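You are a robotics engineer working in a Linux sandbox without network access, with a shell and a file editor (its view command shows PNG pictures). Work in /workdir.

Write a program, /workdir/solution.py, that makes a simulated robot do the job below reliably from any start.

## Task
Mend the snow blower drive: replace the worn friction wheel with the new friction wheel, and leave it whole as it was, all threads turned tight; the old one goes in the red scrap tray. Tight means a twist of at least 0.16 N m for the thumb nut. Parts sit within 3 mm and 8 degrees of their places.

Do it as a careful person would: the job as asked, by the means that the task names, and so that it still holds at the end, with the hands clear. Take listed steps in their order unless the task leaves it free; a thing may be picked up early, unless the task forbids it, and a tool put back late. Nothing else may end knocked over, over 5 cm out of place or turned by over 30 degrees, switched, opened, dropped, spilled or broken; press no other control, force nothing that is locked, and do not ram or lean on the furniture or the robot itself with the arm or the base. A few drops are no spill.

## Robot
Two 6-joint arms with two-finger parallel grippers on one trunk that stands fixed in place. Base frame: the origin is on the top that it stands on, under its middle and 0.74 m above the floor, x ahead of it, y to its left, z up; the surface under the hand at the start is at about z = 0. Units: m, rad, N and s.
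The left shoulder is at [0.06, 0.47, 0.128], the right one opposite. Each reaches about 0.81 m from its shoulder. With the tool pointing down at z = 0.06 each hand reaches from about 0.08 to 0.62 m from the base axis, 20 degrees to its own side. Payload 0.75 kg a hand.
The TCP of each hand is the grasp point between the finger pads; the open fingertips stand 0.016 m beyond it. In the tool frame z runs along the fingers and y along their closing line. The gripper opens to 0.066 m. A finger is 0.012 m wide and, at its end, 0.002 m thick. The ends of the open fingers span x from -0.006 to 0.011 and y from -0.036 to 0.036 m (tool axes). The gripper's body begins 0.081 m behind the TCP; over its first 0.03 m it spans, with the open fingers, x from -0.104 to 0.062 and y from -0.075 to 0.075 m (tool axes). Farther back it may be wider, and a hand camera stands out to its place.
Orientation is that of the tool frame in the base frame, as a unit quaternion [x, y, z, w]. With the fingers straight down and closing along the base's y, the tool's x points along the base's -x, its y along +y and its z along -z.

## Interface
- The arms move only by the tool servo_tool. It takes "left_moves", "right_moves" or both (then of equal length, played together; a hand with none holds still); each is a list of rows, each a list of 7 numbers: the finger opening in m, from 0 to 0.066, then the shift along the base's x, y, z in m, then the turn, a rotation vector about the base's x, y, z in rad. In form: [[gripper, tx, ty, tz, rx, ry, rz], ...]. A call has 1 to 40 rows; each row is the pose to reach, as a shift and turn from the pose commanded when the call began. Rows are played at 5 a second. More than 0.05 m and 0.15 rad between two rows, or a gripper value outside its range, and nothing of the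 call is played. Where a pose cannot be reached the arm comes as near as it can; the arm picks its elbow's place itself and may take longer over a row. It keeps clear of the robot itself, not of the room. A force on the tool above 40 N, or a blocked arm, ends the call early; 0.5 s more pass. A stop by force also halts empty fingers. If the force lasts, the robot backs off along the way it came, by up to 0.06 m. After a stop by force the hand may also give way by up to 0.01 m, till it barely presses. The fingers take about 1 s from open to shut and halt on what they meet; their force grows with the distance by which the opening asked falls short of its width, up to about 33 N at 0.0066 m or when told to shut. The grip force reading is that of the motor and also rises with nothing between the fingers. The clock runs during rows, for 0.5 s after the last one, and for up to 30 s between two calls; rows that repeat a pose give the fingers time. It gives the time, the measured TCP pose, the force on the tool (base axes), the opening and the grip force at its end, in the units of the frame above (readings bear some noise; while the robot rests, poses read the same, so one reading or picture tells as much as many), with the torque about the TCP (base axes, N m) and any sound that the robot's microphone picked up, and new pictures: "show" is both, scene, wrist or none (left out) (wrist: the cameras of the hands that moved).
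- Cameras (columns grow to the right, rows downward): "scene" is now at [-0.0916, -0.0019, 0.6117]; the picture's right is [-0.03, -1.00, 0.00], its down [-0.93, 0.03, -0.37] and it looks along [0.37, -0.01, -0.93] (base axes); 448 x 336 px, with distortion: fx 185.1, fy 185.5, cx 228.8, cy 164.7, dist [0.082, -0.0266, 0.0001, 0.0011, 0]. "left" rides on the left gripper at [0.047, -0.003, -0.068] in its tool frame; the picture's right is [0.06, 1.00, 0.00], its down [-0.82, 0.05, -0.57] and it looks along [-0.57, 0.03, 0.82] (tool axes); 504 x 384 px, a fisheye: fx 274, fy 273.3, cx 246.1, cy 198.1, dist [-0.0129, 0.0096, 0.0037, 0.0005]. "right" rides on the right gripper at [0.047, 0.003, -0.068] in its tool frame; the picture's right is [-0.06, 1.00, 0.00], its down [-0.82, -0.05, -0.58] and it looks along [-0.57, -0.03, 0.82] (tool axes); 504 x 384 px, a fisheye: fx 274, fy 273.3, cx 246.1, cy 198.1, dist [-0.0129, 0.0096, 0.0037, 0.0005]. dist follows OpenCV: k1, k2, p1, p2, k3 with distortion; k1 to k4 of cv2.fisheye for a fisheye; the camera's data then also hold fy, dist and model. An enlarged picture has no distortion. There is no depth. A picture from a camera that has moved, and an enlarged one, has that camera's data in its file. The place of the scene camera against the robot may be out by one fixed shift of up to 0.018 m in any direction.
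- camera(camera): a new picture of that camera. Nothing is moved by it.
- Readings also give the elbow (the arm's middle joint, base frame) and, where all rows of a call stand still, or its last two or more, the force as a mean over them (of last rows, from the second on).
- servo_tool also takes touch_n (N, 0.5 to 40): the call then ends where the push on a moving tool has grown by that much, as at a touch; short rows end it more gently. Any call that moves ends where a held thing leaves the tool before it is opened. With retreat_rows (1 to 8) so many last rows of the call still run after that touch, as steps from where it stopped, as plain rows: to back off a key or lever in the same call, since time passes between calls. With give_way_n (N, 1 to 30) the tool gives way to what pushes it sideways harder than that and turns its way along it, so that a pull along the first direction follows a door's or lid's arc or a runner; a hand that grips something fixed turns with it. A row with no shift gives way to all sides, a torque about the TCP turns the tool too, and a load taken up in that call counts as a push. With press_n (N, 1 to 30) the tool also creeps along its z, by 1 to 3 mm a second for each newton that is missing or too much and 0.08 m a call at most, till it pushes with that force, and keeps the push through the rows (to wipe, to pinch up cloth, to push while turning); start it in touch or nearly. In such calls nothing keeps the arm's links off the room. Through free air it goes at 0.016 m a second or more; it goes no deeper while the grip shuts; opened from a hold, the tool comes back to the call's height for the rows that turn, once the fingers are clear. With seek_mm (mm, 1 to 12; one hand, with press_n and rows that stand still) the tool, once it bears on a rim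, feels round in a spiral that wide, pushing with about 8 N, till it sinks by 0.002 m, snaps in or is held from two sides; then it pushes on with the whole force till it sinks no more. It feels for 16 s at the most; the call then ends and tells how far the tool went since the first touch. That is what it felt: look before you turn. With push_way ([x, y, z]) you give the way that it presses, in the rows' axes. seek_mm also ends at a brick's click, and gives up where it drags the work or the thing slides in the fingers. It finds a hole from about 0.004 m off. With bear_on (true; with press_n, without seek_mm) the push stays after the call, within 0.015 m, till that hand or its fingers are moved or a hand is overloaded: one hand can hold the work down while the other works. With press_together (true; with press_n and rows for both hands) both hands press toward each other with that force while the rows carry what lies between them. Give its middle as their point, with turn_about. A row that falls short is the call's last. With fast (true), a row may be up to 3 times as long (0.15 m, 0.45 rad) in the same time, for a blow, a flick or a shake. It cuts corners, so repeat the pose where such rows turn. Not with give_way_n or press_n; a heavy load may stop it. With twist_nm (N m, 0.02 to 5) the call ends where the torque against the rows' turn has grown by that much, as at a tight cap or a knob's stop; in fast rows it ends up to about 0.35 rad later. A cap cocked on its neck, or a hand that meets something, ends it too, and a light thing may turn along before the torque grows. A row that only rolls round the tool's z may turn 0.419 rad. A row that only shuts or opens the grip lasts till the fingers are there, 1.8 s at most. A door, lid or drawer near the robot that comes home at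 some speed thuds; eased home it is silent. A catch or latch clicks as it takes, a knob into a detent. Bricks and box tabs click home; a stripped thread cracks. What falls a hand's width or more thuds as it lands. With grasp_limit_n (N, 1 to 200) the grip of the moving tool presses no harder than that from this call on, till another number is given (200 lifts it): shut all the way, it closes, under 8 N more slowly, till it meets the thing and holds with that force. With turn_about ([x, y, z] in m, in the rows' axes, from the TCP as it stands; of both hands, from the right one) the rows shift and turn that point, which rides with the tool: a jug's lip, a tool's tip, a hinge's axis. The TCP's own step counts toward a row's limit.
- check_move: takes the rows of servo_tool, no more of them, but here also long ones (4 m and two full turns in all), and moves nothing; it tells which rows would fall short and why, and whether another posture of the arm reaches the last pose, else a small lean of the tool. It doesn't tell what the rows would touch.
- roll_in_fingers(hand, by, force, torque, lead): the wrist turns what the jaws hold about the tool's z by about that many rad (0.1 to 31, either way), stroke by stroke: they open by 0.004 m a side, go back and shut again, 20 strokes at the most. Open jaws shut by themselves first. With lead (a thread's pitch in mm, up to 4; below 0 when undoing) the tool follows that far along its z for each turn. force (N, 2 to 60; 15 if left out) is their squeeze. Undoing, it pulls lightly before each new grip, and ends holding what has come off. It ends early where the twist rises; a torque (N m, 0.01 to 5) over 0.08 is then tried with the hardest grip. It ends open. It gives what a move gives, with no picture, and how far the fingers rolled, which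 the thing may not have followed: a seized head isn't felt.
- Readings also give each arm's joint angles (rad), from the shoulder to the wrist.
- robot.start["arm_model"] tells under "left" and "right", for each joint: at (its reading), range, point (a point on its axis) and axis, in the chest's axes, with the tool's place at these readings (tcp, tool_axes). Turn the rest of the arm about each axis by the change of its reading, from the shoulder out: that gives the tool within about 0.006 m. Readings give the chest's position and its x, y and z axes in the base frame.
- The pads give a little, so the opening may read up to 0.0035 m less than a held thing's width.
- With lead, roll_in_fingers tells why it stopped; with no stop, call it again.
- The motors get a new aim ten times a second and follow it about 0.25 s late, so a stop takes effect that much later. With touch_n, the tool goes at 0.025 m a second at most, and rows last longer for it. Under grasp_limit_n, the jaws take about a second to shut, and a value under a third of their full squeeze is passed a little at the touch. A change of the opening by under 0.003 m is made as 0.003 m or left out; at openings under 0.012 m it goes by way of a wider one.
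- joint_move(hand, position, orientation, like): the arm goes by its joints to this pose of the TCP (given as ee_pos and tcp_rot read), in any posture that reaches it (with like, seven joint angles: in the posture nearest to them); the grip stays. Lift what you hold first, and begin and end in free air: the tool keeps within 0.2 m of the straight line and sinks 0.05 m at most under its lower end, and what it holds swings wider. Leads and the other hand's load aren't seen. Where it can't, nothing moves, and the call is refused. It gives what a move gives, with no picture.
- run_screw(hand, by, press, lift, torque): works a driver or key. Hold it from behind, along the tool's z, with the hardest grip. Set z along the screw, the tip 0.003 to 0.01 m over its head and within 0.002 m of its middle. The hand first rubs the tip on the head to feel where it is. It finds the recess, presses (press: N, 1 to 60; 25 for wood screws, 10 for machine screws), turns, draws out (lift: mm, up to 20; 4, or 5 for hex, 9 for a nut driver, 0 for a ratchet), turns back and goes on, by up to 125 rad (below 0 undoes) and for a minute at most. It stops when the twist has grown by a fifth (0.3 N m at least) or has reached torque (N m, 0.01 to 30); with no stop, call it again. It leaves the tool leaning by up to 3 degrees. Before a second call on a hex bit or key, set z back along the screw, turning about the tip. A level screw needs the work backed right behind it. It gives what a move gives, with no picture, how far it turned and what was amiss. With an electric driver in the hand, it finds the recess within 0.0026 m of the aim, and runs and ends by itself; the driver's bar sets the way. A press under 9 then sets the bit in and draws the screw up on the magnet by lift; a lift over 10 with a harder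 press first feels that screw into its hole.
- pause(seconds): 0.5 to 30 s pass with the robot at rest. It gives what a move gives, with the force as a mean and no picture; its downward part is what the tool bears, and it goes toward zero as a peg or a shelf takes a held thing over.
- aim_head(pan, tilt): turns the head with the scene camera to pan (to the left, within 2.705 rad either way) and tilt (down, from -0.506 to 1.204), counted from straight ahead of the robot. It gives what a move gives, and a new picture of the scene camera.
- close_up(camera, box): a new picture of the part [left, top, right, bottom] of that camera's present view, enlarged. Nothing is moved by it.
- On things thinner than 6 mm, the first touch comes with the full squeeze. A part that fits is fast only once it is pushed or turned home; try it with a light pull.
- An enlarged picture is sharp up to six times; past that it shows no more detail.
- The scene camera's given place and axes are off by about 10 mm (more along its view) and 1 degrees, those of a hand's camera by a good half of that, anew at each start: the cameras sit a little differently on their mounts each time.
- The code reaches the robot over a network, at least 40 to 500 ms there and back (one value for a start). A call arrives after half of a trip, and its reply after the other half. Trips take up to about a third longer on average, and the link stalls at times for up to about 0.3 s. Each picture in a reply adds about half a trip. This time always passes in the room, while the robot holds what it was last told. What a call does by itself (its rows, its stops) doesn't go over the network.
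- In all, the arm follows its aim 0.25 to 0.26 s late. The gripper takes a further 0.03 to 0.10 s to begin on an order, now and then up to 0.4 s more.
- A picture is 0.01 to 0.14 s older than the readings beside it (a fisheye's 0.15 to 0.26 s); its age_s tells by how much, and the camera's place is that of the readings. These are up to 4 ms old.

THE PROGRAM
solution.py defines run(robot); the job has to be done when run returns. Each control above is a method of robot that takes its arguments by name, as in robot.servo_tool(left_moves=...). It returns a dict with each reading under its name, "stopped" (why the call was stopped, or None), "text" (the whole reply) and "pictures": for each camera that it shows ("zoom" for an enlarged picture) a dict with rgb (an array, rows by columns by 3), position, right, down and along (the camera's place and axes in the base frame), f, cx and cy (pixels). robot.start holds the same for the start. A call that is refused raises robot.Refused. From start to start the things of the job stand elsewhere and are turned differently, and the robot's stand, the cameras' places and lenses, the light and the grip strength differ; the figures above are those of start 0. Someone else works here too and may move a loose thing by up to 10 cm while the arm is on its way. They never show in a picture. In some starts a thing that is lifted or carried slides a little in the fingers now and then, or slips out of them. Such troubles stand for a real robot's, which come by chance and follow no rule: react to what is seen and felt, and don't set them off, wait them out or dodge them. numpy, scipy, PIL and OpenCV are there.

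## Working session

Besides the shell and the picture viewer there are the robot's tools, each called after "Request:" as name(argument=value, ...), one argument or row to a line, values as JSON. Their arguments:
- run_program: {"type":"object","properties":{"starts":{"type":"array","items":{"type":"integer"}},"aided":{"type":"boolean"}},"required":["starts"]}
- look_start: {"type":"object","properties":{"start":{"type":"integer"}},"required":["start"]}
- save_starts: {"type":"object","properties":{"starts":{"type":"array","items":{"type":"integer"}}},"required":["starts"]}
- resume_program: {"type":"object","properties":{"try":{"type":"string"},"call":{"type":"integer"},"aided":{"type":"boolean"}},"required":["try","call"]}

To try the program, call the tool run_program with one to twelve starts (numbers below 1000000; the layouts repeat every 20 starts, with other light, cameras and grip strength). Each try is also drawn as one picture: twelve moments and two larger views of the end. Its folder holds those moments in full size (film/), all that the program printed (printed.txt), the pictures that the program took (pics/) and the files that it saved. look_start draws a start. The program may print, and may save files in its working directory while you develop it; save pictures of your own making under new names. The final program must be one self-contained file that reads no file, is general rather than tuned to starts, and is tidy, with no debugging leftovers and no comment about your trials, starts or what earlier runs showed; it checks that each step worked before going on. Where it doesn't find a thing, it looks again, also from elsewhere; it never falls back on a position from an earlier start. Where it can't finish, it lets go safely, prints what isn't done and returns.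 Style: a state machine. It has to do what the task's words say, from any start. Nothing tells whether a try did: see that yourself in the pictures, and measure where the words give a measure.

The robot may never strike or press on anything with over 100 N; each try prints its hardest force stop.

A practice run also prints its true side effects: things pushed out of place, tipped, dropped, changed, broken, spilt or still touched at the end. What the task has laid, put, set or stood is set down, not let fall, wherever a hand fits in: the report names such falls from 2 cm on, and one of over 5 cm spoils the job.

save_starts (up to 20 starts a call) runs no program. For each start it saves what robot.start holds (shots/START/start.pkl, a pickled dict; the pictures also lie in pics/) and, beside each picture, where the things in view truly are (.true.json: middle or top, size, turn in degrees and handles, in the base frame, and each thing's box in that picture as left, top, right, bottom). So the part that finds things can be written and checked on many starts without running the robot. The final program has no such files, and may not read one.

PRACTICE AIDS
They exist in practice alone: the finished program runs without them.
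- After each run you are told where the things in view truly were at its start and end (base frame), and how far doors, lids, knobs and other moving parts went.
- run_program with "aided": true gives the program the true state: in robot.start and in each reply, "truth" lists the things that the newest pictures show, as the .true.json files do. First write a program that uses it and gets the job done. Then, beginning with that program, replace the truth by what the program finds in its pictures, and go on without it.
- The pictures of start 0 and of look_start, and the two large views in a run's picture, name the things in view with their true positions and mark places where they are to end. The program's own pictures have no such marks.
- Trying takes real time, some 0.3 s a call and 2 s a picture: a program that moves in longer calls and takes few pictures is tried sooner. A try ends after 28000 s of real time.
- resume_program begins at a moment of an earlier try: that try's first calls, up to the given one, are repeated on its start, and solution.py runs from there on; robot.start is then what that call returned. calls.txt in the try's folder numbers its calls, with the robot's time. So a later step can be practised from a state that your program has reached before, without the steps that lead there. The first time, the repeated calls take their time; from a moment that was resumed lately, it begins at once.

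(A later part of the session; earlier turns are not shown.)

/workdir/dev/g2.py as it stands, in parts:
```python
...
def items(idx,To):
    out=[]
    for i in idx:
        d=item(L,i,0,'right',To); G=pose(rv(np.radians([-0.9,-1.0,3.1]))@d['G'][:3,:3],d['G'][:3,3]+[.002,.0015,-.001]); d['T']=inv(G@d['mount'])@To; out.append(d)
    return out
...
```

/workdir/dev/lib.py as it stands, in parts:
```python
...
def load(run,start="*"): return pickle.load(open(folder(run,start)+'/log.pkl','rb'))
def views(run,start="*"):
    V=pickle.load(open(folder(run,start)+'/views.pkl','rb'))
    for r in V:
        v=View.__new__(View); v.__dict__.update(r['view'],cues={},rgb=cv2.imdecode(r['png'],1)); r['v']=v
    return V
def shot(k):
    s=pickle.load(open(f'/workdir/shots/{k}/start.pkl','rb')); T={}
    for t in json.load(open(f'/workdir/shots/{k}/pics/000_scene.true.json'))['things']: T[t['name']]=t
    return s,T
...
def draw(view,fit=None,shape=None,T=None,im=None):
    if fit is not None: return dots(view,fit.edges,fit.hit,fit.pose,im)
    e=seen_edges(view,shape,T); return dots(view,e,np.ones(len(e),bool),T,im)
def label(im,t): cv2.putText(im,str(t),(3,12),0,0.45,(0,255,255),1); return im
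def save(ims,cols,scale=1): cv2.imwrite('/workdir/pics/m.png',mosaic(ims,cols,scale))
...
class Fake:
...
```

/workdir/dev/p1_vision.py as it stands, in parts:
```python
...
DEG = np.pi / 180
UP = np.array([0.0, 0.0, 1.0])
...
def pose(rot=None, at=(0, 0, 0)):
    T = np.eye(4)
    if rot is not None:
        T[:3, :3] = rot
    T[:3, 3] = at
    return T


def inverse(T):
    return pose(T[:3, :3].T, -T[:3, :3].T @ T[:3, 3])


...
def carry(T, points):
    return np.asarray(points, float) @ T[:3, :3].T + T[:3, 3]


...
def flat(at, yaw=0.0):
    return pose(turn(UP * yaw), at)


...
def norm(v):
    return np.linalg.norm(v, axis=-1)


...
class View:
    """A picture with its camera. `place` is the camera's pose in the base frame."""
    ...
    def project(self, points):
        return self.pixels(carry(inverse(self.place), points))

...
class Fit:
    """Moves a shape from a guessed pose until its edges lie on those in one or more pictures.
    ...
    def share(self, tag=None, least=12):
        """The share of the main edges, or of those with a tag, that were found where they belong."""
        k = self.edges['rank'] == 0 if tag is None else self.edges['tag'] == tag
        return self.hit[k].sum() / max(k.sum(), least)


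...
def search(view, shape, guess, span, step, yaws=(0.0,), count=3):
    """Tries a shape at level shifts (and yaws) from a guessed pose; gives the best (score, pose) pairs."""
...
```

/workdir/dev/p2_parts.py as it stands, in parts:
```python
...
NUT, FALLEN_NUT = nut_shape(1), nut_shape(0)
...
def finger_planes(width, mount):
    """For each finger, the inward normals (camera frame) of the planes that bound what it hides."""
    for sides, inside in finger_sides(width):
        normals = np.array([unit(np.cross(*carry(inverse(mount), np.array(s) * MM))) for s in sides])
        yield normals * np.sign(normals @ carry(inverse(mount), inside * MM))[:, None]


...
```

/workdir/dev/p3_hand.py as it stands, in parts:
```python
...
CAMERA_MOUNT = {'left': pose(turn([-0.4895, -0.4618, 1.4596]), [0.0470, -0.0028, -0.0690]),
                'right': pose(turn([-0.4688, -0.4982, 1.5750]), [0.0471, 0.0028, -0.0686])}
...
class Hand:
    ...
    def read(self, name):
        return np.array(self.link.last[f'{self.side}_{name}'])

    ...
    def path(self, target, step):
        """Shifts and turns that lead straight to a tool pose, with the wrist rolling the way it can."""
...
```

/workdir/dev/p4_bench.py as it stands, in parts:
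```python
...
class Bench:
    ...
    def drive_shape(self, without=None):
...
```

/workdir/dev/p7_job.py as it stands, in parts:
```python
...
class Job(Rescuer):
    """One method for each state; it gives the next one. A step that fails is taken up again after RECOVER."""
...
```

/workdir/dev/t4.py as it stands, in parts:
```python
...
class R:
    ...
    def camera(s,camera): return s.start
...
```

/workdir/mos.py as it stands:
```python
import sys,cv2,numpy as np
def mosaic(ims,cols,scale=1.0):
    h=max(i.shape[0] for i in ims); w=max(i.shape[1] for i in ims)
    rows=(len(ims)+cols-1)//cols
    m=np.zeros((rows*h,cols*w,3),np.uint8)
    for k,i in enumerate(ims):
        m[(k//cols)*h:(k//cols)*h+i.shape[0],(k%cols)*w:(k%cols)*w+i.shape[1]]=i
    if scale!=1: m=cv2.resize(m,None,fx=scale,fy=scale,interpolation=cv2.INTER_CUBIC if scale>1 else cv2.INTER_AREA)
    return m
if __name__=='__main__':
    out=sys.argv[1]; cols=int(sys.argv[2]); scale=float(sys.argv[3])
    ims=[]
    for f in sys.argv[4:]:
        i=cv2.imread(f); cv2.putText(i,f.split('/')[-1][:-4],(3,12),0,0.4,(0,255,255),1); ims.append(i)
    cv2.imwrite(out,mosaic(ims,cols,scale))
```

Request:
run_program(
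  starts=[56,47,49,44,54],
  aided=true,
)

```text
start 56: the program ran to its end; ended at 1606 s after 862 calls; force stops 0; side effects: none; picture: runs/040_start56/film.png
truly, at the start (base frame, m): new friction wheel middle [0.101, -0.247, 0.012], turned -57.0 degrees; clamp plate middle [0.19, -0.05, 0.061], turned -90.0 degrees; thumb nut middle [0.24, -0.05, 0.073], turned -90.0 degrees; thumb nut middle [0.165, -0.007, 0.073], turned -90.0 degrees; thumb nut middle [0.165, -0.093, 0.073], turned -90.0 degrees; ball bearing middle [0.19, -0.05, 0.111], turned -90.0 degrees; worn friction wheel middle [0.19, -0.05, 0.062], turned -90.0 degrees; scrap top [0.18, 0.22, 0.004], turned -90.0 degrees; red scrap tray middle [0.18, 0.22, 0.013], turned -90.0 degrees; leaflet middle [0.428, 0.287, 0.133], turned -83.0 degrees
truly, at the end (base frame, m): new friction wheel middle [0.19, -0.05, 0.062], turned -90.0 degrees; clamp plate middle [0.191, -0.05, 0.061], turned -90.0 degrees; thumb nut middle [0.24, -0.05, 0.073], turned 115.0 degrees; thumb nut middle [0.165, -0.007, 0.073], turned 14.0 degrees; thumb nut middle [0.165, -0.093, 0.073], turned -115.0 degrees; ball bearing middle [0.19, -0.05, 0.111], turned -89.0 degrees; worn friction wheel middle [0.179, 0.221, 0.016], turned -150.0 degrees; scrap top [0.18, 0.22, 0.004], turned -90.0 degrees; leaflet middle [0.428, 0.287, 0.133], turned -83.0 degrees; red scrap tray middle [0.18, 0.22, 0.013], turned -90.0 degrees
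The new friction wheel is on, the drive is whole and tight, and the worn wheel is in the scrap tray.
0:SURVEY 29:PULL_BEARIN 61:UNDO_NUTS 147:UNDO_NUTS 245:UNDO_NUTS 323:UNDO_NUTS 323:LIFT_PLATE 358:SCRAP_WHEEL 401:FIT_WHEEL 453:FIT_PLATE 496:SCREW_NUTS 532:SCREW_NUTS 595:SCREW_NUTS 629:SCREW_NUTS 706:SCREW_NUTS 737:SCREW_NUTS 801:SCREW_NUTS 801:FIT_BEARING 833:PUSH_BEARIN 852:INSPECT wall 598

start 47: the program ran to its end; ended at 1501 s after 874 calls; force stops 0; side effects: none; picture: runs/040_start47/film.png
truly, at the start (base frame, m): new friction wheel middle [0.236, -0.288, 0.012], turned 33.0 degrees; clamp plate middle [0.29, 0.0, 0.061], turned -90.0 degrees; thumb nut middle [0.34, 0.0, 0.073], turned -90.0 degrees; thumb nut middle [0.265, 0.043, 0.073], turned -90.0 degrees; thumb nut middle [0.265, -0.043, 0.073], turned -90.0 degrees; ball bearing middle [0.29, 0.0, 0.111], turned -90.0 degrees; worn friction wheel middle [0.29, 0.0, 0.062], turned -90.0 degrees; scrap top [0.28, 0.27, 0.004], turned -90.0 degrees; leaflet middle [0.507, 0.214, 0.133], turned -86.0 degrees; red scrap tray middle [0.28, 0.27, 0.013], turned -90.0 degrees
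truly, at the end (base frame, m): new friction wheel middle [0.29, 0.0, 0.062], turned 29.0 degrees; clamp plate middle [0.29, 0.0, 0.061], turned -91.0 degrees; thumb nut middle [0.34, 0.0, 0.073], turned -84.0 degrees; thumb nut middle [0.265, 0.043, 0.073], turned -92.0 degrees; thumb nut middle [0.265, -0.043, 0.073], turned -126.0 degrees; ball bearing middle [0.29, 0.0, 0.111], turned -90.0 degrees; worn friction wheel middle [0.276, 0.266, 0.016], turned -121.0 degrees; scrap top [0.28, 0.27, 0.004], turned -90.0 degrees; red scrap tray middle [0.28, 0.27, 0.013], turned -90.0 degrees; leaflet middle [0.507, 0.214, 0.133], turned -86.0 degrees
The new friction wheel is on, the drive is whole and tight, and the worn wheel is in the scrap tray.
0:SURVEY 30:PULL_BEARIN 68:UNDO_NUTS 156:UNDO_NUTS 235:UNDO_NUTS 312:UNDO_NUTS 312:LIFT_PLATE 352:SCRAP_WHEEL 398:FIT_WHEEL 447:FIT_PLATE 493:SCREW_NUTS 537:SCREW_NUTS 603:SCREW_NUTS 646:SCREW_NUTS 705:SCREW_NUTS 744:SCREW_NUTS 811:SCREW_NUTS 811:FIT_BEARING 846:PUSH_BEARIN 868:INSPECT wall 558

start 49: the program ran to its end; ended at 1601 s after 907 calls; force stops 0; side effects: none; picture: runs/040_start49/film.png
truly, at the start (base frame, m): new friction wheel middle [0.207, -0.291, 0.012], turned -125.0 degrees; clamp plate middle [0.29, 0.05, 0.061], turned -90.0 degrees; thumb nut middle [0.34, 0.05, 0.073], turned -90.0 degrees; thumb nut middle [0.265, 0.093, 0.073], turned -90.0 degrees; thumb nut middle [0.265, 0.007, 0.073], turned -90.0 degrees; ball bearing middle [0.29, 0.05, 0.111], turned -90.0 degrees; worn friction wheel middle [0.29, 0.05, 0.062], turned -90.0 degrees; scrap top [0.28, 0.32, 0.004], turned -90.0 degrees; red scrap tray middle [0.28, 0.32, 0.013], turned -90.0 degrees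; leaflet middle [0.54, 0.29, 0.133], turned -89.0 degrees
truly, at the end (base frame, m): new friction wheel middle [0.29, 0.049, 0.062], turned 31.0 degrees; clamp plate middle [0.29, 0.049, 0.061], turned 31.0 degrees; thumb nut middle [0.34, 0.05, 0.073], turned 29.0 degrees; thumb nut middle [0.265, 0.093, 0.073], turned -93.0 degrees; thumb nut middle [0.265, 0.007, 0.073], turned -105.0 degrees; ball bearing middle [0.29, 0.05, 0.111], turned -90.0 degrees; worn friction wheel middle [0.28, 0.316, 0.016], turned -100.0 degrees; scrap top [0.28, 0.32, 0.004], turned -90.0 degrees; red scrap tray middle [0.28, 0.32, 0.013], turned -90.0 degrees; leaflet middle [0.54, 0.29, 0.133], turned -89.0 degrees
While trying to screw the thumb nuts on tight: the thumb nut has moved.
    637 fetch<place_nut
The new friction wheel is on, the drive is whole and tight, and the worn wheel is in the scrap tray.
0:SURVEY 28:PULL_BEARIN 64:UNDO_NUTS 150:UNDO_NUTS 230:UNDO_NUTS 314:UNDO_NUTS 314:LIFT_PLATE 349:SCRAP_WHEEL 388:FIT_WHEEL 450:FIT_PLATE 496:SCREW_NUTS 560:SCREW_NUTS 627:SCREW_NUTS 637:RECOVER 638:SCREW_NUTS 679:SCREW_NUTS 741:SCREW_NUTS 775:SCREW_NUTS 839:SCREW_NUTS 839:FIT_BEARING 882:PUSH_BEARIN 900:INSPECT wall 599

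start 44: the program ran to its end; ended at 1636 s after 854 calls; force stops 0; side effects: none; picture: runs/040_start44/film.png
truly, at the start (base frame, m): new friction wheel middle [0.192, -0.284, 0.012], turned -155.0 degrees; clamp plate middle [0.24, 0.0, 0.061], turned -90.0 degrees; thumb nut middle [0.29, 0.0, 0.073], turned -90.0 degrees; thumb nut middle [0.215, 0.043, 0.073], turned -90.0 degrees; thumb nut middle [0.215, -0.043, 0.073], turned -90.0 degrees; ball bearing middle [0.24, 0.0, 0.111], turned -90.0 degrees; worn friction wheel middle [0.24, 0.0, 0.062], turned -90.0 degrees; scrap top [0.23, 0.27, 0.004], turned -90.0 degrees; leaflet middle [0.463, 0.149, 0.133], turned -88.0 degrees; red scrap tray middle [0.23, 0.27, 0.013], turned -90.0 degrees
truly, at the end (base frame, m): new friction wheel middle [0.239, -0.001, 0.062], turned -90.0 degrees; clamp plate middle [0.24, 0.0, 0.061], turned -91.0 degrees; thumb nut middle [0.29, 0.0, 0.073], turned -135.0 degrees; thumb nut middle [0.215, 0.043, 0.073], turned -122.0 degrees; thumb nut middle [0.215, -0.043, 0.073], turned -100.0 degrees; ball bearing middle [0.24, 0.0, 0.111], turned -89.0 degrees; worn friction wheel middle [0.23, 0.271, 0.016], turned -110.0 degrees; scrap top [0.23, 0.27, 0.004], turned -90.0 degrees; red scrap tray middle [0.23, 0.27, 0.013], turned -90.0 degrees; leaflet middle [0.463, 0.149, 0.133], turned -88.0 degrees
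The new friction wheel is on, the drive is whole and tight, and the worn wheel is in the scrap tray.
0:SURVEY 30:PULL_BEARIN 62:UNDO_NUTS 152:UNDO_NUTS 232:UNDO_NUTS 312:UNDO_NUTS 312:LIFT_PLATE 349:SCRAP_WHEEL 391:FIT_WHEEL 436:FIT_PLATE 487:SCREW_NUTS 521:SCREW_NUTS 584:SCREW_NUTS 624:SCREW_NUTS 685:SCREW_NUTS 726:SCREW_NUTS 788:SCREW_NUTS 788:FIT_BEARING 824:PUSH_BEARIN 848:INSPECT wall 587

start 54: the program ran to its end; ended at 1575 s after 861 calls; force stops 0; side effects: none; picture: runs/040_start54/film.png
truly, at the start (base frame, m): new friction wheel middle [0.279, -0.272, 0.012], turned -32.0 degrees; clamp plate middle [0.29, -0.05, 0.061], turned -90.0 degrees; thumb nut middle [0.34, -0.05, 0.073], turned -90.0 degrees; thumb nut middle [0.265, -0.007, 0.073], turned -90.0 degrees; thumb nut middle [0.265, -0.093, 0.073], turned -90.0 degrees; ball bearing middle [0.29, -0.05, 0.111], turned -90.0 degrees; worn friction wheel middle [0.29, -0.05, 0.062], turned -90.0 degrees; scrap top [0.28, 0.22, 0.004], turned -90.0 degrees; leaflet middle [0.524, 0.121, 0.133], turned -93.0 degrees; red scrap tray middle [0.28, 0.22, 0.013], turned -90.0 degrees
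truly, at the end (base frame, m): new friction wheel middle [0.29, -0.051, 0.062], turned 30.0 degrees; clamp plate middle [0.29, -0.05, 0.061], turned 151.0 degrees; thumb nut middle [0.34, -0.05, 0.073], turned -117.0 degrees; thumb nut middle [0.265, -0.007, 0.073], turned -172.0 degrees; thumb nut middle [0.265, -0.093, 0.073], turned -113.0 degrees; ball bearing middle [0.29, -0.05, 0.111], turned -94.0 degrees; worn friction wheel middle [0.28, 0.221, 0.016], turned 41.0 degrees; scrap top [0.28, 0.22, 0.004], turned -90.0 degrees; red scrap tray middle [0.28, 0.22, 0.013], turned -90.0 degrees
The new friction wheel is on, the drive is whole and tight, and the worn wheel is in the scrap tray.
0:SURVEY 29:PULL_BEARIN 64:UNDO_NUTS 150:UNDO_NUTS 236:UNDO_NUTS 316:UNDO_NUTS 316:LIFT_PLATE 356:SCRAP_WHEEL 407:FIT_WHEEL 458:FIT_PLATE 503:SCREW_NUTS 531:SCREW_NUTS 596:SCREW_NUTS 637:SCREW_NUTS 696:SCREW_NUTS 732:SCREW_NUTS 793:SCREW_NUTS 793:FIT_BEARING 831:PUSH_BEARIN 851:INSPECT wall 590
```

```bash
cd /workdir; cat > solution.py <<'E'
import pickle
def run(robot):
    print(robot.start['text'])
    pickle.dump({k:v for k,v in robot.start.items() if k!='pictures'},open('st.pkl','wb'))
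    robot.camera(camera='scene'); robot.camera(camera='right'); robot.camera(camera='left')
E
```

```text
(no output)
```

Request:
resume_program(
  try="039_start56",
  call=805,
  aided=true,
)

```text
start 56: the program ran to its end; ended at 1541 s after 3 calls; force stops 2, the hardest at 46 N; side effects: fw plate is still touched; picture: runs/041_start56/film.png
truly, at the start (base frame, m): new friction wheel middle [0.101, -0.247, 0.012], turned -57.0 degrees; clamp plate middle [0.19, -0.05, 0.061], turned -90.0 degrees; thumb nut middle [0.24, -0.05, 0.073], turned -90.0 degrees; thumb nut middle [0.165, -0.007, 0.073], turned -90.0 degrees; thumb nut middle [0.165, -0.093, 0.073], turned -90.0 degrees; ball bearing middle [0.19, -0.05, 0.111], turned -90.0 degrees; worn friction wheel middle [0.19, -0.05, 0.062], turned -90.0 degrees; scrap top [0.18, 0.22, 0.004], turned -90.0 degrees; red scrap tray middle [0.18, 0.22, 0.013], turned -90.0 degrees; leaflet middle [0.428, 0.287, 0.133], turned -83.0 degrees
truly, at the end (base frame, m): new friction wheel middle [0.19, -0.05, 0.062], turned -91.0 degrees; clamp plate middle [0.19, -0.049, 0.061], turned -90.0 degrees; thumb nut middle [0.24, -0.05, 0.073], turned 99.0 degrees; thumb nut middle [0.165, -0.007, 0.073], turned -53.0 degrees; thumb nut middle [0.165, -0.093, 0.073], turned -125.0 degrees; ball bearing middle [0.245, -0.214, 0.006], turned -111.0 degrees; worn friction wheel middle [0.179, 0.222, 0.016], turned -140.0 degrees; scrap top [0.18, 0.22, 0.004], turned -90.0 degrees; leaflet middle [0.428, 0.287, 0.133], turned -83.0 degrees; red scrap tray middle [0.18, 0.22, 0.013], turned -90.0 degrees
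time: 1540.2
left_ee_pos: [0.2737, 0.469, 0.2938]
left_tcp_rot: [0.011, 1.0, -0.023, 0.001]
left_wrist_force: [-1.2, 0.4, 0.2]
left_torque: [-0.01, 0.02, 0.0]
left_width: 0.066
left_grasp_force: 0.0
left_joint angles: [-0.038, -0.454, 0.0, 1.791, 0.045, 1.806, -0.051]
left_elbow: [-0.018, 0.4671, 0.424]
right_ee_pos: [0.2386, -0.0885, 0.0846]
right_tcp_rot: [-0.434, 0.9, -0.022, 0.011]
right_wrist_force: [1.9, 0.2, 0.9]
right_torque: [0.12, 0.07, 0.06]
right_width: 0.0653
right_grasp_force: 0.0
right_joint angles: [1.155, 0.302, 0.0, 1.655, -0.051, 1.199, 0.274]
right_elbow: [0.1189, -0.336, 0.397]
right joints allow a turn about the tool's z of: [2.793, -3.316]
chest position: [-0.0001, -0.0, 0.1281]
chest axes: [[1.0, 0.0, 0.0], [0.0, 1.0, 0.0], [0.0, 0.0, 1.0]]
head pan, tilt: [0.002, 1.199]
stops so far: 3, the hardest at 46 N
stopped in row 2 (right hand): the force on the tool passed its limit at 46 N (the readings are from after the stop); the commanded pose is now the measured one
```

```bash
cd /workdir/runs/041_start56; ls pics; python3 - <<'E'
import json,cv2,numpy as np,glob
fs=sorted(glob.glob('pics/*.png'))[-3:]
ims=[cv2.resize(cv2.imread(f),(560,420)) for f in fs]
cv2.imwrite('/workdir/pics/m.png',np.hstack(ims[:2]))
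E
cd ../040_start56; grep -A14 "=== FIT_BEARING" notes.txt | cut -c1-200;  cd ../039_start56; python3 - <<'E'
import json,glob,numpy as np
for f in sorted(glob.glob('pics/*.json'),key=lambda f:int(f.split('/')[1].split('_')[0]))[-24:]:
    j=json.load(open(f)); print(f,np.round(j['position'],3),np.round(j['along'],2))
E
```

```text
873_scene.json
873_scene.png
874_right.json
874_right.png
875_left.json
875_left.png
801 state === FIT_BEARING t=1511 wall=560
801 plan bearing right lean 0 cost 1.6 hd 50->70 end [0.194,-0.054,0.105]
807 see r 1.00 bearing:1.00 x[0.5,-0.1,-0.6,-0.0,0.0,0.0] at[250.5,-216.2,-0.6] yaw-20.5 [([0.247, -0.212, 0.006], -111.0, 0)]
809 see r 1.00 bearing:1.00 x[-0.6,0.1,0.3,-0.0,0.0,0.0] at[250.0,-215.9,0.3] yaw-20.5 [([0.247, -0.212, 0.006], -111.0, 0)]
814 clasp bearing [251.5,-215.2,16.1] F[0.1,-0.2,7.1] T[0.01,0.14,0.0] w39.0   [([0.248, -0.212, 0.006], -111.0, 0)]
816 held r 1.00 bearing:1.00 x[0.5,-0.0,-0.4,-0.0,0.5,-0.0] pad[0.4,-0.0,-0.2] axis[0.4,-0.0]
820 held r 1.00 bearing:1.00 x[0.0,-0.0,-0.0,-0.0,0.1,-0.0] pad[0.4,-0.0,-0.3] axis[0.4,-0.0]
820 drive r 0.99 collar:0.90 foot:0.84 nut:0.98 plate:0.89 post:0.58 rim:0.43 tyre:1.00 x[0.2,-0.1,-0.6,-0.1,-0.1,-0.1] err[0.7,-1.1,-0.6,1.8,1.7,-2.0] z150 hd71
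824 held r 1.00 bearing:1.00 x[0.0,0.0,-0.1,-0.0,0.2,-0.0] pad[0.4,-0.0,-0.3] axis[0.2,-0.1]
824 drive r 0.99 collar:0.94 foot:0.86 nut:0.98 plate:0.90 post:0.58 rim:0.41 shaft:0.58 tyre:1.00 x[-0.1,0.1,0.1,-0.2,0.1,0.0] err[0.5,-1.0,0.0,1.9,1.8,-1.9] z147 hd70
829 lower [-0.1,0.2] [4.6,0.9,-0.3,0.2] u109.6 F[1.1,-0.4,0.5] T[-0.03,0.04,0.0] w39.0  
830 lower [0.0,0.0] [1.8,1.0,-0.4,0.4] u106.8 F[0.0,0.4,2.3] T[-0.1,0.03,0.03] w39.0 row 4 (right hand): TOUCH 
830 feel underside 106.8 rim 119.5 floor 109.0 [0.0,0.0] 0.0 [([0.19, -0.05, 0.113], -90.0, 2)]
832 release bearing [194.7,-52.6,122.7] F[-0.3,-0.2,-0.1] T[0.01,-0.02,0.0] w57.0   [([0.19, -0.05, 0.112], -90.0, 0)]
833 state === PUSH_BEARING t=1560 wall=580
pics/527_right.json [ 0.202 -0.098  0.224] [-0.08  0.55 -0.84]
pics/533_right.json [ 0.202 -0.096  0.179] [-0.09  0.53 -0.84]
pics/542_right.json [ 0.202 -0.091  0.234] [-0.09  0.54 -0.84]
pics/545_right.json [ 0.329 -0.144  0.161] [ 0.31  0.46 -0.83]
pics/549_right.json [ 0.328 -0.147  0.129] [ 0.31  0.45 -0.84]
pics/558_right.json [ 0.329 -0.147  0.134] [ 0.32  0.46 -0.83]
pics/562_right.json [ 0.202 -0.082  0.237] [ 0.49  0.35 -0.8 ]
pics/567_right.json [ 0.2   -0.083  0.182] [ 0.51  0.35 -0.79]
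pics/585_right.json [ 0.273 -0.02   0.231] [-0.38 -0.42 -0.82]
pics/587_right.json [ 0.274 -0.021  0.197] [-0.38 -0.41 -0.83]
pics/651_right.json [ 0.285 -0.204  0.17 ] [ 0.35  0.33 -0.88]
pics/653_right.json [ 0.288 -0.201  0.131] [ 0.34  0.32 -0.89]
pics/660_right.json [ 0.287 -0.2    0.143] [ 0.33  0.32 -0.89]
pics/665_right.json [0.13  0.008 0.241] [ 0.48 -0.22 -0.85]
pics/669_right.json [0.128 0.008 0.188] [ 0.5  -0.22 -0.84]
pics/681_right.json [0.129 0.001 0.228] [ 0.51 -0.12 -0.85]
pics/683_right.json [0.129 0.002 0.193] [ 0.51 -0.11 -0.85]
pics/760_right.json [ 0.348 -0.204  0.166] [ 0.46  0.33 -0.82]
pics/762_right.json [ 0.348 -0.204  0.125] [ 0.45  0.32 -0.83]
pics/769_right.json [ 0.348 -0.202  0.139] [ 0.45  0.32 -0.83]
pics/773_right.json [ 0.149 -0.138  0.239] [ 0.25  0.52 -0.82]
pics/779_right.json [ 0.149 -0.136  0.186] [ 0.24  0.49 -0.83]
pics/793_right.json [ 0.18  -0.138  0.225] [-0.17  0.52 -0.83]
pics/795_right.json [ 0.18  -0.139  0.192] [-0.16  0.53 -0.83]
```

View /workdir/pics/m.png

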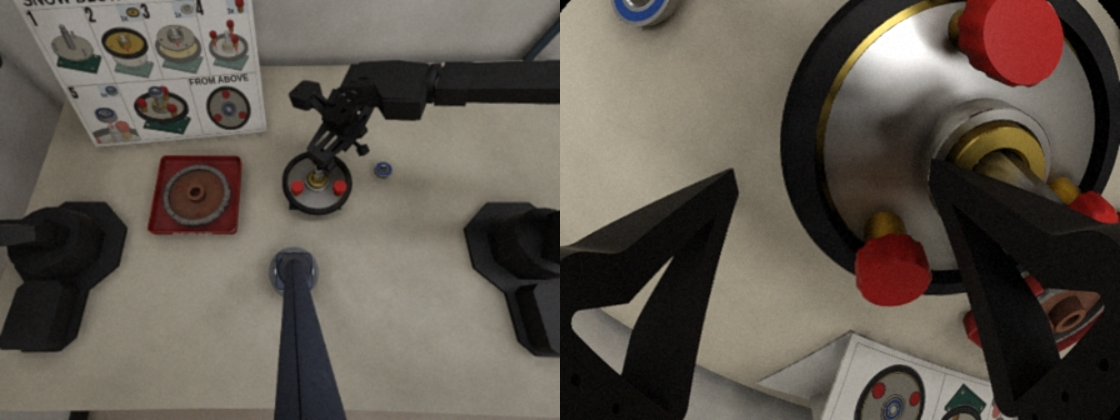

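```bash
cd /workdir/runs; grep -B6 -A6 "has moved" 040_start49/notes.txt | cut -c1-220; python3 - <<'E'
import re,glob,ast,numpy as np
rows=[]
for f in sorted(glob.glob('/workdir/runs/0[234]*/notes.txt')):
    if int(f.split('/')[-2][:3]) not in (24,27,38,40): continue
    for l in open(f):
        m=re.match(r'(\d+) see (.) ([\d.]+) (.*)x(\[.*?\]) at(\[.*?\]) yaw\S+ (\[.*\])',l)
        if m and float(m[3])>0.45:
            at=np.array(ast.literal_eval(m[6]))/1e3; t=ast.literal_eval(m[7])
            d=np.linalg.norm(at[:2]-t[0][0][:2]) if t else 9
            if d>0.025: print(f.split('/')[-2],l.strip()[:190])
E
```

```text
626 twist 0.54 left 50 F[1.4,-1.9,1.3] T[0.28,0.09,0.53] w25.5   [([0.34, 0.05, 0.073], 29.0, 0)]
627 twist 0.03 left 0 F[0.2,-1.3,-1.0] T[0.0,-0.06,0.03] w35.5   [([0.34, 0.05, 0.073], 29.0, 0)]
627 state === SCREW_NUTS t=1096 wall=417
627 plan thumb nut left lean 0 cost 3.6 hd 60->-60 end [0.262,0.094,0.064]
635 see l 1.00 nut:1.00 post:1.00 x[0.2,-0.5,-1.2,-0.1,-0.0,-0.0] at[360.2,569.5,-1.2] yaw70.9 [([0.358, 0.573, 0.017], 1.0, 0)]
637 see l 0.96 foot:1.00 nut:0.96 post:0.96 x[-3.8,7.0,2.2,0.0,0.0,-0.0] at[295.2,605.5,2.2] yaw70.9 [([0.295, 0.611, 0.017], 0.0, 0)]
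637 trouble the thumb nut has moved
637 trouble # F[-0.7,0.1,0.9] T[0.04,-0.06,0.06] w42.9  
637 trouble [('new frict', [0.29, 0.049, 0.062], 0), ('clamp pla', [0.29, 0.049, 0.061], 0), ('thumb nut', [0.34, 0.05, 0.073], 0), ('thumb nut', [0.295, 0.611, 0.017], 0), ('thumb nut', [0.368, -0.106, 0.017], 0), ('bal
637 state === RECOVER t=1113 wall=423
638 state === SCREW_NUTS t=1114 wall=423
638 plan thumb nut left lean 0 cost 3.9 hd 30->-60 end [0.262,0.094,0.064]
643 see l 1.00 foot:0.00 nut:1.00 post:1.00 x[2.8,-1.1,-0.5,-0.0,0.0,-0.0] at[297.1,607.8,-0.5] yaw70.9 [([0.295, 0.611, 0.017], 0.0, 0)]
024_start1 386 see l 0.54 plate:0.54 x[-2.5,-3.0,0.6,-0.3,-0.1,-0.0] at[449.7,358.6,0.6] yaw148.9 [([0.418, 0.487, 0.008], 59.0, 0)]
024_start12 312 see r 0.50 nut:0.50 x[1.6,-0.7,-0.3,0.0,0.0,0.0] at[487.5,-247.2,-0.3] yaw-149.5 [([0.454, -0.267, 0.066], -139.0, 2)]
024_start14 338 see r 0.50 bearing:0.50 x[-1.7,-1.0,-0.2,0.0,-0.0,0.0] at[439.4,-213.9,-0.2] yaw10.0 [([0.386, -0.192, 0.006], -80.0, 0)]
024_start4 139 see r 0.62 bearing:0.57 x[-1.2,-1.5,0.0,0.0,0.0,0.0] at[259.7,-55.7,0.0] yaw-48.1 [([0.336, -0.142, 0.006], -141.0, 0)]
024_start6 318 see r 0.50 nut:0.50 x[-0.4,2.9,-0.4,-0.0,0.0,0.0] at[425.0,-159.4,-0.4] yaw150.5 [([0.402, -0.183, 0.064], -133.0, 1)]
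024_start6 318 see r 0.58 nut:0.58 x[-8.5,-0.9,-1.5,-0.0,-0.0,-0.0] at[425.5,-158.7,-1.5] yaw51.1 [([0.402, -0.183, 0.064], -133.0, 1)]
024_start6 350 see r 0.80 foot:0.00 nut:0.80 post:0.56 x[0.5,1.0,0.3,-0.0,0.0,-0.0] at[383.8,-201.8,0.3] yaw51.1 [([0.402, -0.18, 0.017], -132.0, 0)]
024_start7 354 see r 0.48 bearing:0.28 x[-1.1,1.3,0.6,0.0,-0.0,-0.0] at[302.3,-52.7,0.6] yaw10.6 [([0.319, -0.169, 0.006], -81.0, 0)]
027_start13 385 see l 0.53 foot:0.00 nut:0.53 post:0.08 x[0.7,2.2,-1.6,-0.0,-0.0,0.0] at[356.5,398.9,-1.6] yaw-80.6 [([0.28, 0.475, 0.017], -143.0, 0)]
027_start15 378 see l 0.50 bearing:0.50 x[-2.5,-2.9,0.3,-0.0,0.0,0.0] at[256.1,413.1,0.3] yaw149.1 [([0.306, 0.529, 0.006], 60.0, 0)]
027_start15 378 see l 0.50 nut:0.50 post:0.17 x[1.2,-1.5,-0.3,0.0,0.0,-0.0] at[185.2,268.3,-0.3] yaw-59.9 [([0.165, 0.171, 0.017], -120.0, 0)]
027_start17 299 see r 0.50 nut:0.50 x[-0.8,0.6,-0.1,0.0,-0.0,0.0] at[418.9,-137.6,-0.1] yaw140.5 [([0.393, -0.163, 0.061], -89.0, 2)]
038_start21 382 see l 0.50 nut:0.50 post:0.00 x[0.1,2.0,-0.2,-0.0,0.0,-0.0] at[194.0,346.2,-0.2] yaw100.2 [([0.293, 0.444, 0.017], 60.0, 0)]
038_start22 340 see r 0.50 foot:0.00 nut:0.50 post:0.08 x[-0.6,0.2,0.1,-0.0,-0.0,0.0] at[425.2,-253.4,0.1] yaw-139.6 [([0.391, -0.354, 0.017], -143.0, 0)]
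038_start22 340 see r 0.50 foot:0.00 nut:0.50 post:0.08 x[0.0,-1.4,0.2,-0.0,-0.0,0.0] at[425.5,-253.1,0.2] yaw-89.6 [([0.391, -0.354, 0.017], -143.0, 0)]
038_start25 342 see r 0.50 tyre:0.50 x[-3.3,-1.2,0.3,0.2,-0.1,-0.0] at[232.5,-165.5,0.3] yaw7.8 [([0.147, -0.174, 0.012], -158.0, 0)]
038_start25 380 see l 0.58 nut:0.58 x[-2.9,3.4,-1.0,-0.0,-0.0,-0.0] at[209.5,243.9,-1.0] yaw-59.6 [([0.165, 0.178, 0.017], -117.0, 0)]
038_start31 307 see r 0.67 foot:0.00 nut:0.67 post:0.00 x[-1.5,0.7,-0.4,0.0,0.0,-0.0] at[205.6,-62.1,-0.4] yaw80.7 [([0.174, -0.184, 0.017], 59.0, 0)]
038_start31 345 see r 0.53 bearing:0.32 x[-2.4,2.0,1.0,0.0,0.0,0.0] at[359.4,-103.8,1.0] yaw-10.2 [([0.25, -0.168, 0.006], -98.0, 0)]
040_start47 224 see l 0.50 nut:0.50 x[-0.5,3.1,-0.5,-0.0,-0.0,-0.0] at[380.5,600.7,-0.5] yaw170.0 [([0.353, 0.572, 0.064], -2.0, 1)]
040_start49 374 see l 0.67 bearing:0.67 x[0.9,0.9,-0.1,0.0,0.0,0.0] at[329.5,393.6,-0.1] yaw149.8 [([0.303, 0.528, 0.006], 59.0, 0)]
040_start54 339 see r 0.67 bearing:0.50 x[-1.2,-0.7,0.7,-0.0,0.0,-0.0] at[314.3,-209.5,0.7] yaw-39.2 [([0.396, -0.187, 0.006], -130.0, 0)]
```

```bash
cd /workdir/dev; cat > t15.py <<'E'
from lib import *
import re,ast,collections
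S=collections.defaultdict(list)
for f in sorted(glob.glob('/workdir/runs/0[234]*_start*')):
    run,st=int(f.split('/')[-1][:3]),f.split('start')[-1]
    if run not in (24,27,38,40): continue
    V=pickle.load(open(f+'/views.pkl','rb'))
    L=[l for l in open(f+'/notes.txt') if re.match(r'\d+ see [rl] ',l)]
    R=[r for r in V if r['kind']=='see' and 'pose' in r]
    assert len(L)==len(R)
    for l,r in zip(L,R):
        t=ast.literal_eval(l[l.rindex(' [')+1:] if l.strip().endswith('[]') else l[l.index('[(['):])
        ok=bool(t) and norm(r['pose'][:2,3]-t[0][0][:2])<0.03 and t[0][0][2]<0.03
        held=any(s=='held' for s,_ in r['states'])
        k=r['edges']['rank']==0
        S[(min(r['part'],1) if r['part']<4 else r['part'],held,ok)].append((int(k.sum()),int(r['hit'][k].sum()),run,int(st),r['n']))
for key in sorted(S):
    a=sorted(S[key],key=lambda x:x[1]*(1 if key[2] else -1))
    print(key,len(a),' '.join(f'{h}/{n}' for n,h,*_ in a[:16]))
E
python3 t15.py
```

```text
(0, False, False) 1 38/50
(0, False, True) 80 50/50 50/50 50/50 50/50 50/50 50/50 50/50 50/50 50/50 50/50 50/50 50/50 50/50 50/50 50/50 50/50
(0, True, np.False_) 23 20/50 20/50 18/50 17/50 16/50 15/50 13/50 11/34 11/23 11/50 10/16 10/19 9/30 8/18 8/9 8/10
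(0, True, True) 52 0/0 0/0 0/0 0/0 4/4 6/17 7/7 7/7 8/8 9/9 10/10 10/10 11/11 14/14 18/18 18/18
(1, False, True) 244 16/16 27/28 36/38 36/38 36/38 36/38 36/38 36/38 37/38 37/38 37/38 37/38 37/38 37/38 37/38 37/38
(1, True, np.False_) 36 16/30 12/28 9/28 9/18 8/11 7/19 7/7 7/14 7/11 6/6 6/6 6/6 6/8 6/8 6/6 5/16
(1, True, True) 58 0/0 0/0 0/0 0/0 0/0 0/0 0/0 0/0 0/0 0/0 0/0 2/5 4/5 5/7 5/5 6/6
(4, False, False) 1 120/120
(4, False, True) 107 46/82 47/83 51/86 58/97 61/81 61/82 62/76 63/90 65/96 66/84 66/101 67/99 67/99 68/71 69/96 70/102
(4, True, np.False_) 1 21/39
(5, False, True) 48 80/81 81/86 83/83 86/87 87/88 87/87 88/89 88/88 89/89 90/90 91/91 91/91 91/91 92/94 93/93 94/94
(6, False, True) 82 100/100 106/106 112/112 117/119 118/118 119/119 120/120 120/120 124/124 125/125 127/127 128/128 128/128 132/133 133/134 133/134
(6, True, np.False_) 16 12/50 10/42 8/83 7/64 7/68 7/73 6/10 5/17 5/16 4/4 3/3 3/3 3/3 2/17 2/15 1/11
(6, True, True) 57 0/0 0/0 0/0 0/0 0/0 0/0 0/0 0/0 0/0 0/0 0/0 0/0 0/0 0/0 0/0 1/7
```

```bash
cd /workdir/runs/039_start47; python3 - <<'E'
import json,glob,numpy as np
out=[]
for f in sorted(glob.glob('pics/*.json'),key=lambda f:int(f.split('/')[1].split('_')[0])):
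    n=int(f.split('/')[1].split('_')[0])
    if n>520: j=json.load(open(f)); out.append(f"{f[5:-5]}{np.round(np.array(j['position'])*1e3).astype(int).tolist()}".replace(' ',''))
print(' '.join(out))
E
```

```text
523_right[248,-19,179] 534_right[250,-18,235] 541_left[271,494,164] 543_left[270,493,129] 550_left[270,493,145] 559_left[376,49,237] 565_left[374,49,186] 587_right[375,32,225] 589_right[374,32,197] 602_right[258,-55,246] 605_right[285,-91,199] 607_right[286,-93,169] 632_right[245,-227,249] 638_right[292,-178,162] 640_right[287,-169,133] 665_right[244,-225,253] 670_right[278,-188,162] 672_right[272,-186,129] 679_right[275,-181,140] 686_right[379,-1,244] 693_right[376,-6,193] 714_left[375,44,217] 716_left[372,49,190] 783_left[323,536,168] 785_left[321,536,128] 791_left[320,537,147] 798_left[245,92,240] 807_left[242,90,190] 824_left[224,56,228] 826_left[221,56,194] 890_right[181,-185,164] 892_right[181,-186,128] 899_right[180,-186,140] 902_right[238,-79,242] 910_right[238,-81,186] 925_right[279,-83,228] 927_right[276,-86,194] 987_right[356,-173,145] 991_right[353,-172,109] 1001_right[353,-172,120] 1005_right[288,-44,222] 1009_right[285,-43,217] 1023_left[273,43,226] 1026_left[271,43,228] 1042_left[263,62,248] 1045_left[218,329,243]
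```

```bash
cd /workdir/dev; cat > pv.py <<'E'
# pv.py cols scale run_start n,n,... : the program's own pictures
import sys,glob,cv2; sys.path.insert(0,'/workdir')
from mos import mosaic
ims=[]
for n in sys.argv[4].split(','):
    im=cv2.resize(cv2.imread(glob.glob(f'/workdir/runs/{sys.argv[3]}/pics/{int(n):03d}_*.png')[0]),(504,384)); cv2.putText(im,n,(3,16),0,0.6,(0,255,255),2); ims.append(im)
cv2.imwrite('/workdir/pics/m.png',mosaic(ims,int(sys.argv[1]),float(sys.argv[2])))
E
python3 pv.py 3 0.85 039_start47 550,559,565,587,589,602,605,607,632
```

```text
(no output)
```

View /workdir/pics/m.png

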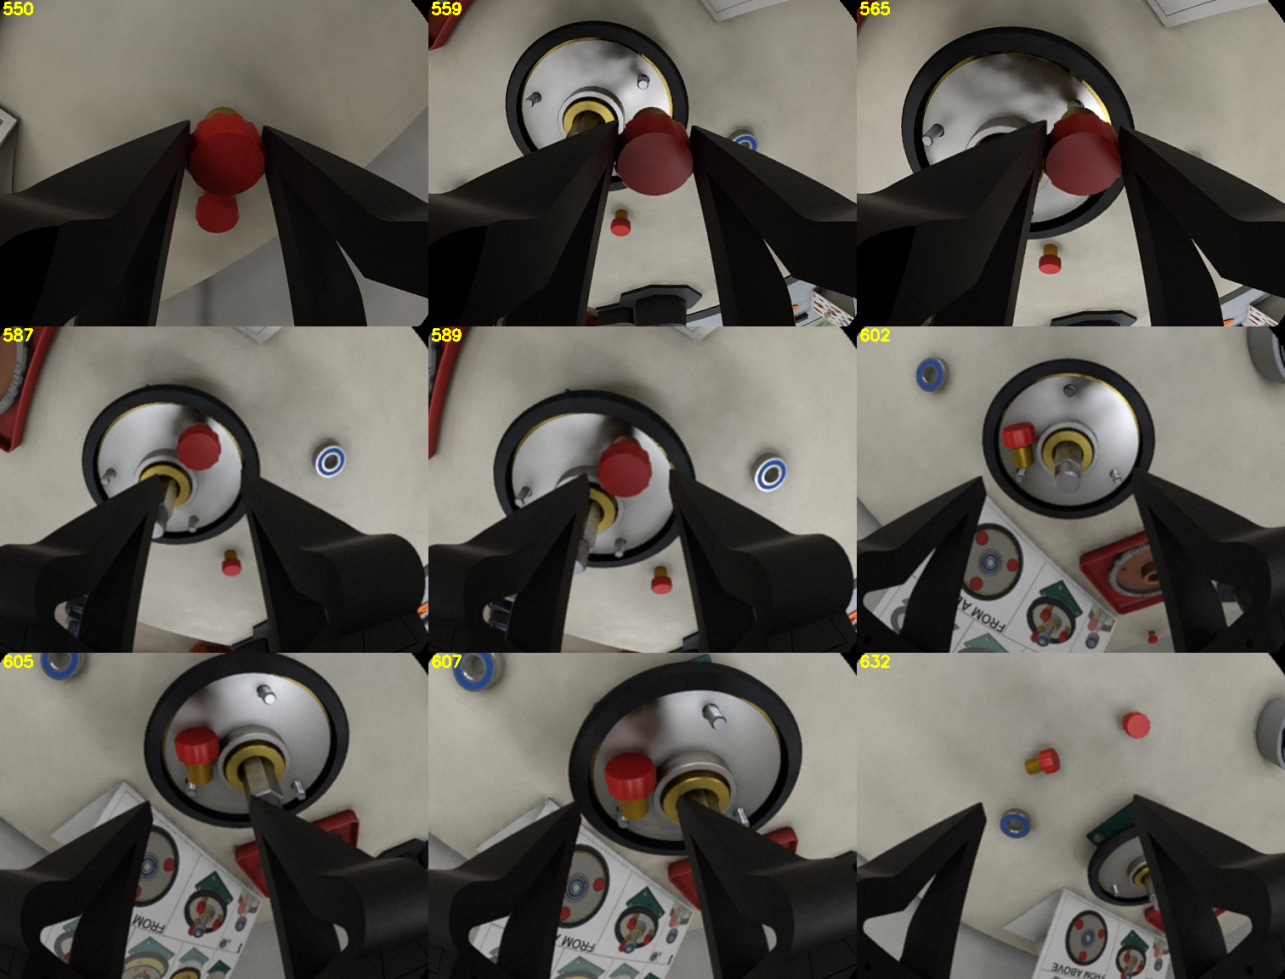

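```bash
cd /workdir/dev; cat > t16.py <<'E'
from lib import *
def pic(run,n):
    f=glob.glob(f'/workdir/runs/{run}/pics/{n:03d}_*.png')[0]; j=json.load(open(f[:-3]+'json')); j['rgb']=cv2.imread(f)[...,::-1].copy(); return View(j)
j=Job(Fake(shot(0)[0]))
for p in j.parts: p.state='lying'
j.new.state=j.plate.state='fitted'; j.drive=flat((0.29,0,0))
ims=[]
for n,z,w in ((559,0.135,0.0254),(565,0.082,0.0254),(587,0.0635,0.035),(589,0.0635,0.035)):
    v=pic('039_start47',n); sh=j.drive_shape()
    v.fingers=list(finger_planes(w+0.0,CAMERA_MOUNT['left' if n<570 else 'right']))
    fit=max((Fit(v,sh,T,[.01,.01,.01,.05,.05,.05],slack=0.01) for _,T in search(v,sh,j.drive,0.03,0.002,np.arange(-6,7,3)*DEG)),key=Fit.share)
    g=fit.pose@flat((0.05,0,z))
    f2=max((Fit(v,FALLEN_NUT,T,[.004,.004,.006,.1,.1,.01],T@flat(0.026*UP)) for _,T in search(v,FALLEN_NUT,g,0.01,0.001)),key=Fit.share)
    R=inverse(fit.pose)@f2.pose; print(n,fit.share(),f2.share(),'foot',R[:3,3]*1e3,'head',carry(R,0.026*UP)*1e3,'axis',R[:2,2]*57.3)
    im=v.rgb[...,::-1].copy(); c=v.project(carry(f2.pose,0.013*UP)).astype(int)
    ims.append(label(cv2.resize(im[max(0,c[1]-70):c[1]+70,c[0]-70:c[0]+70],(420,420),interpolation=cv2.INTER_CUBIC),n))
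save(ims[1:],3)
E
python3 t16.py; sed -n '520,560p' /workdir/runs/039_start47/calls.txt | awk '{printf "%s %.1f %s; ", $1, $2-p, substr($4,1,3); p=$2}'; grep -n camera /workdir/runs/039_start47/calls.txt | awk -F'[: ]' '$2>490&&$2<600{printf "%s ",$2}'
```

```text
559 0.8636363636363636 0.8222222222222222 foot [ 50.3304   5.1435 134.3028] head [ 50.6345   5.7461 160.294 ] axis [0.6702 1.3281]
565 0.9841269841269841 0.8444444444444444 foot [50.8043  4.3388 83.11  ] head [ 51.2486   3.9155 109.1028] axis [ 0.9792 -0.9329]
587 0.9342105263157895 0.9836065573770492 foot [49.4381  4.0334 61.831 ] head [48.6177  2.5664 87.7767] axis [-1.808  -3.2331]
589 0.9365079365079365 1.0 foot [49.423   5.9638 63.3544] head [49.096   4.8466 89.3283] axis [-0.7207 -2.4621]
520 853.9 ser; 521 1.5 ser; 522 1.0 ser; 523 1.1 ser; 524 2.4 ser; 525 2.2 ser; 526 2.1 ser; 527 1.6 ser; 528 2.3 ser; 529 2.1 ser; 530 1.8 ser; 531 1.8 ser; 532 1.6 ser; 533 0.0 cam; 534 1.6 ser; 535 0.1 cam; 536 1.4 ser; 537 1.4 ser; 538 1.4 ser; 539 1.3 ser; 540 1.4 ser; 541 2.2 ser; 542 2.1 ser; 543 2.5 ser; 544 1.4 ser; 545 0.9 ser; 546 2.0 ser; 547 2.6 ser; 548 0.0 cam; 549 1.5 ser; 550 1.8 ser; 551 0.1 cam; 552 1.7 ser; 553 0.0 cam; 554 1.6 ser; 555 1.5 ser; 556 1.3 ser; 557 1.4 ser; 558 1.8 ser; 559 1.1 ser; 560 1.4 ser; 491 498 506 512 533 535 548 551 553 577 583 585 
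```

View /workdir/pics/m.png

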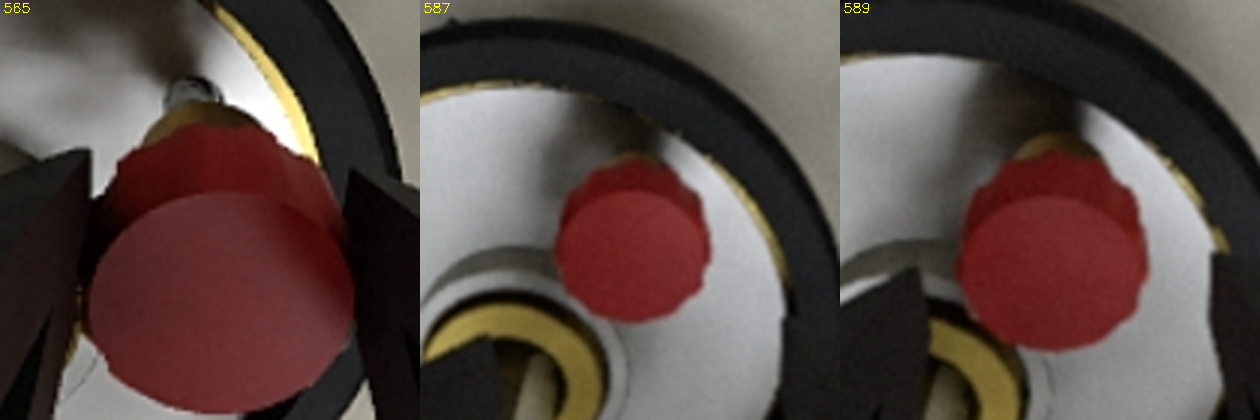

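```bash
cd /workdir/dev; python3 - <<'E'
s=open('t16.py').read()
s=s.replace("    g=fit.pose@","    fs=[Fit(v,sh,fit.pose@flat((0,0,0),a*DEG),[.001,.001,.001,.005,.005,.02],slack=0.002) for a in np.arange(-12,13,2)]; print([round(f.share('stud'),2) for f in fs]); fit=max(fs,key=lambda f:f.share('stud'))\n    g=fit.pose@")
s=s.replace("((559,","((602,0.0635,0.066),(559,").replace("    ims.append(label(cv2.resize(im[max(0,c[1]-70):c[1]+70,c[0]-70:c[0]+70],(420,420),interpolation=cv2.INTER_CUBIC),n))","    im=draw(v,f2,im=draw(v,fit)); ims.append(label(im[:300,50:400].copy(),n))").replace("save(ims[1:],3)","save(ims[1:],2,1.6)")
open('t16.py','w').write(s)
E
python3 t16.py; sed -n '506,548p' /workdir/runs/039_start47/calls.txt | awk '{printf "%s %.1f %s; ", $1, $2-p, substr($4,1,3); p=$2}'
```

```text
[np.float64(0.21), np.float64(0.21), np.float64(0.19), np.float64(0.28), np.float64(0.29), np.float64(0.32), np.float64(0.4), np.float64(0.4), np.float64(0.47), np.float64(0.54), np.float64(0.69), np.float64(0.72), np.float64(0.38)]
602 0.9622641509433962 0.06153846153846154 foot [41.6415 -7.1627 63.731 ] head [41.6183 -6.9408 89.7301] axis [-0.0512  0.4889]
[np.float64(0.12), np.float64(0.12), np.float64(0.15), np.float64(0.23), np.float64(0.21), np.float64(0.33), np.float64(0.46), np.float64(0.46), np.float64(0.82), np.float64(0.82), np.float64(0.78), np.float64(0.4), np.float64(0.46)]
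559 0.8651685393258427 0.8181818181818182 foot [ 50.6143  -0.2394 134.0046] head [ 50.8926   0.4205 159.9948] axis [0.6134 1.4544]
[np.float64(0.37), np.float64(0.25), np.float64(0.17), np.float64(0.36), np.float64(0.37), np.float64(0.25), np.float64(0.28), np.float64(0.53), np.float64(0.54), np.float64(0.42), np.float64(0.53), np.float64(0.5), np.float64(0.5)]
565 0.9692307692307692 0.8444444444444444 foot [50.9493  1.8252 82.947 ] head [ 51.3635   1.3129 108.9387] axis [ 0.9128 -1.1289]
[np.float64(0.24), np.float64(0.17), np.float64(0.22), np.float64(0.21), np.float64(0.3), np.float64(0.54), np.float64(0.51), np.float64(0.68), np.float64(0.69), np.float64(0.29), np.float64(0.17), np.float64(0.56), np.float64(0.62)]
587 0.9342105263157895 0.9672131147540983 foot [49.6418  1.8595 61.776 ] head [48.87    0.4646 87.7271] axis [-1.7009 -3.0742]
[np.float64(0.38), np.float64(0.31), np.float64(0.23), np.float64(0.33), np.float64(0.38), np.float64(0.38), np.float64(0.38), np.float64(0.48), np.float64(0.54), np.float64(0.5), np.float64(0.27), np.float64(0.35), np.float64(0.27)]
589 0.9365079365079365 0.9830508474576272 foot [49.6825  2.494  63.3086] head [49.3649  1.5038 89.2878] axis [-0.7    -2.1822]
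506 832.4 cam; 507 1.8 ser; 508 1.5 ser; 509 1.4 ser; 510 1.4 ser; 511 1.3 ser; 512 0.1 cam; 513 1.4 ser; 514 1.4 ser; 515 1.3 ser; 516 1.4 ser; 517 1.4 ser; 518 1.2 ser; 519 4.5 ser; 520 1.4 ser; 521 1.5 ser; 522 1.0 ser; 523 1.1 ser; 524 2.4 ser; 525 2.2 ser; 526 2.1 ser; 527 1.6 ser; 528 2.3 ser; 529 2.1 ser; 530 1.8 ser; 531 1.8 ser; 532 1.6 ser; 533 0.0 cam; 534 1.6 ser; 535 0.1 cam; 536 1.4 ser; 537 1.4 ser; 538 1.4 ser; 539 1.3 ser; 540 1.4 ser; 541 2.2 ser; 542 2.1 ser; 543 2.5 ser; 544 1.4 ser; 545 0.9 ser; 546 2.0 ser; 547 2.6 ser; 548 0.0 cam; 
```

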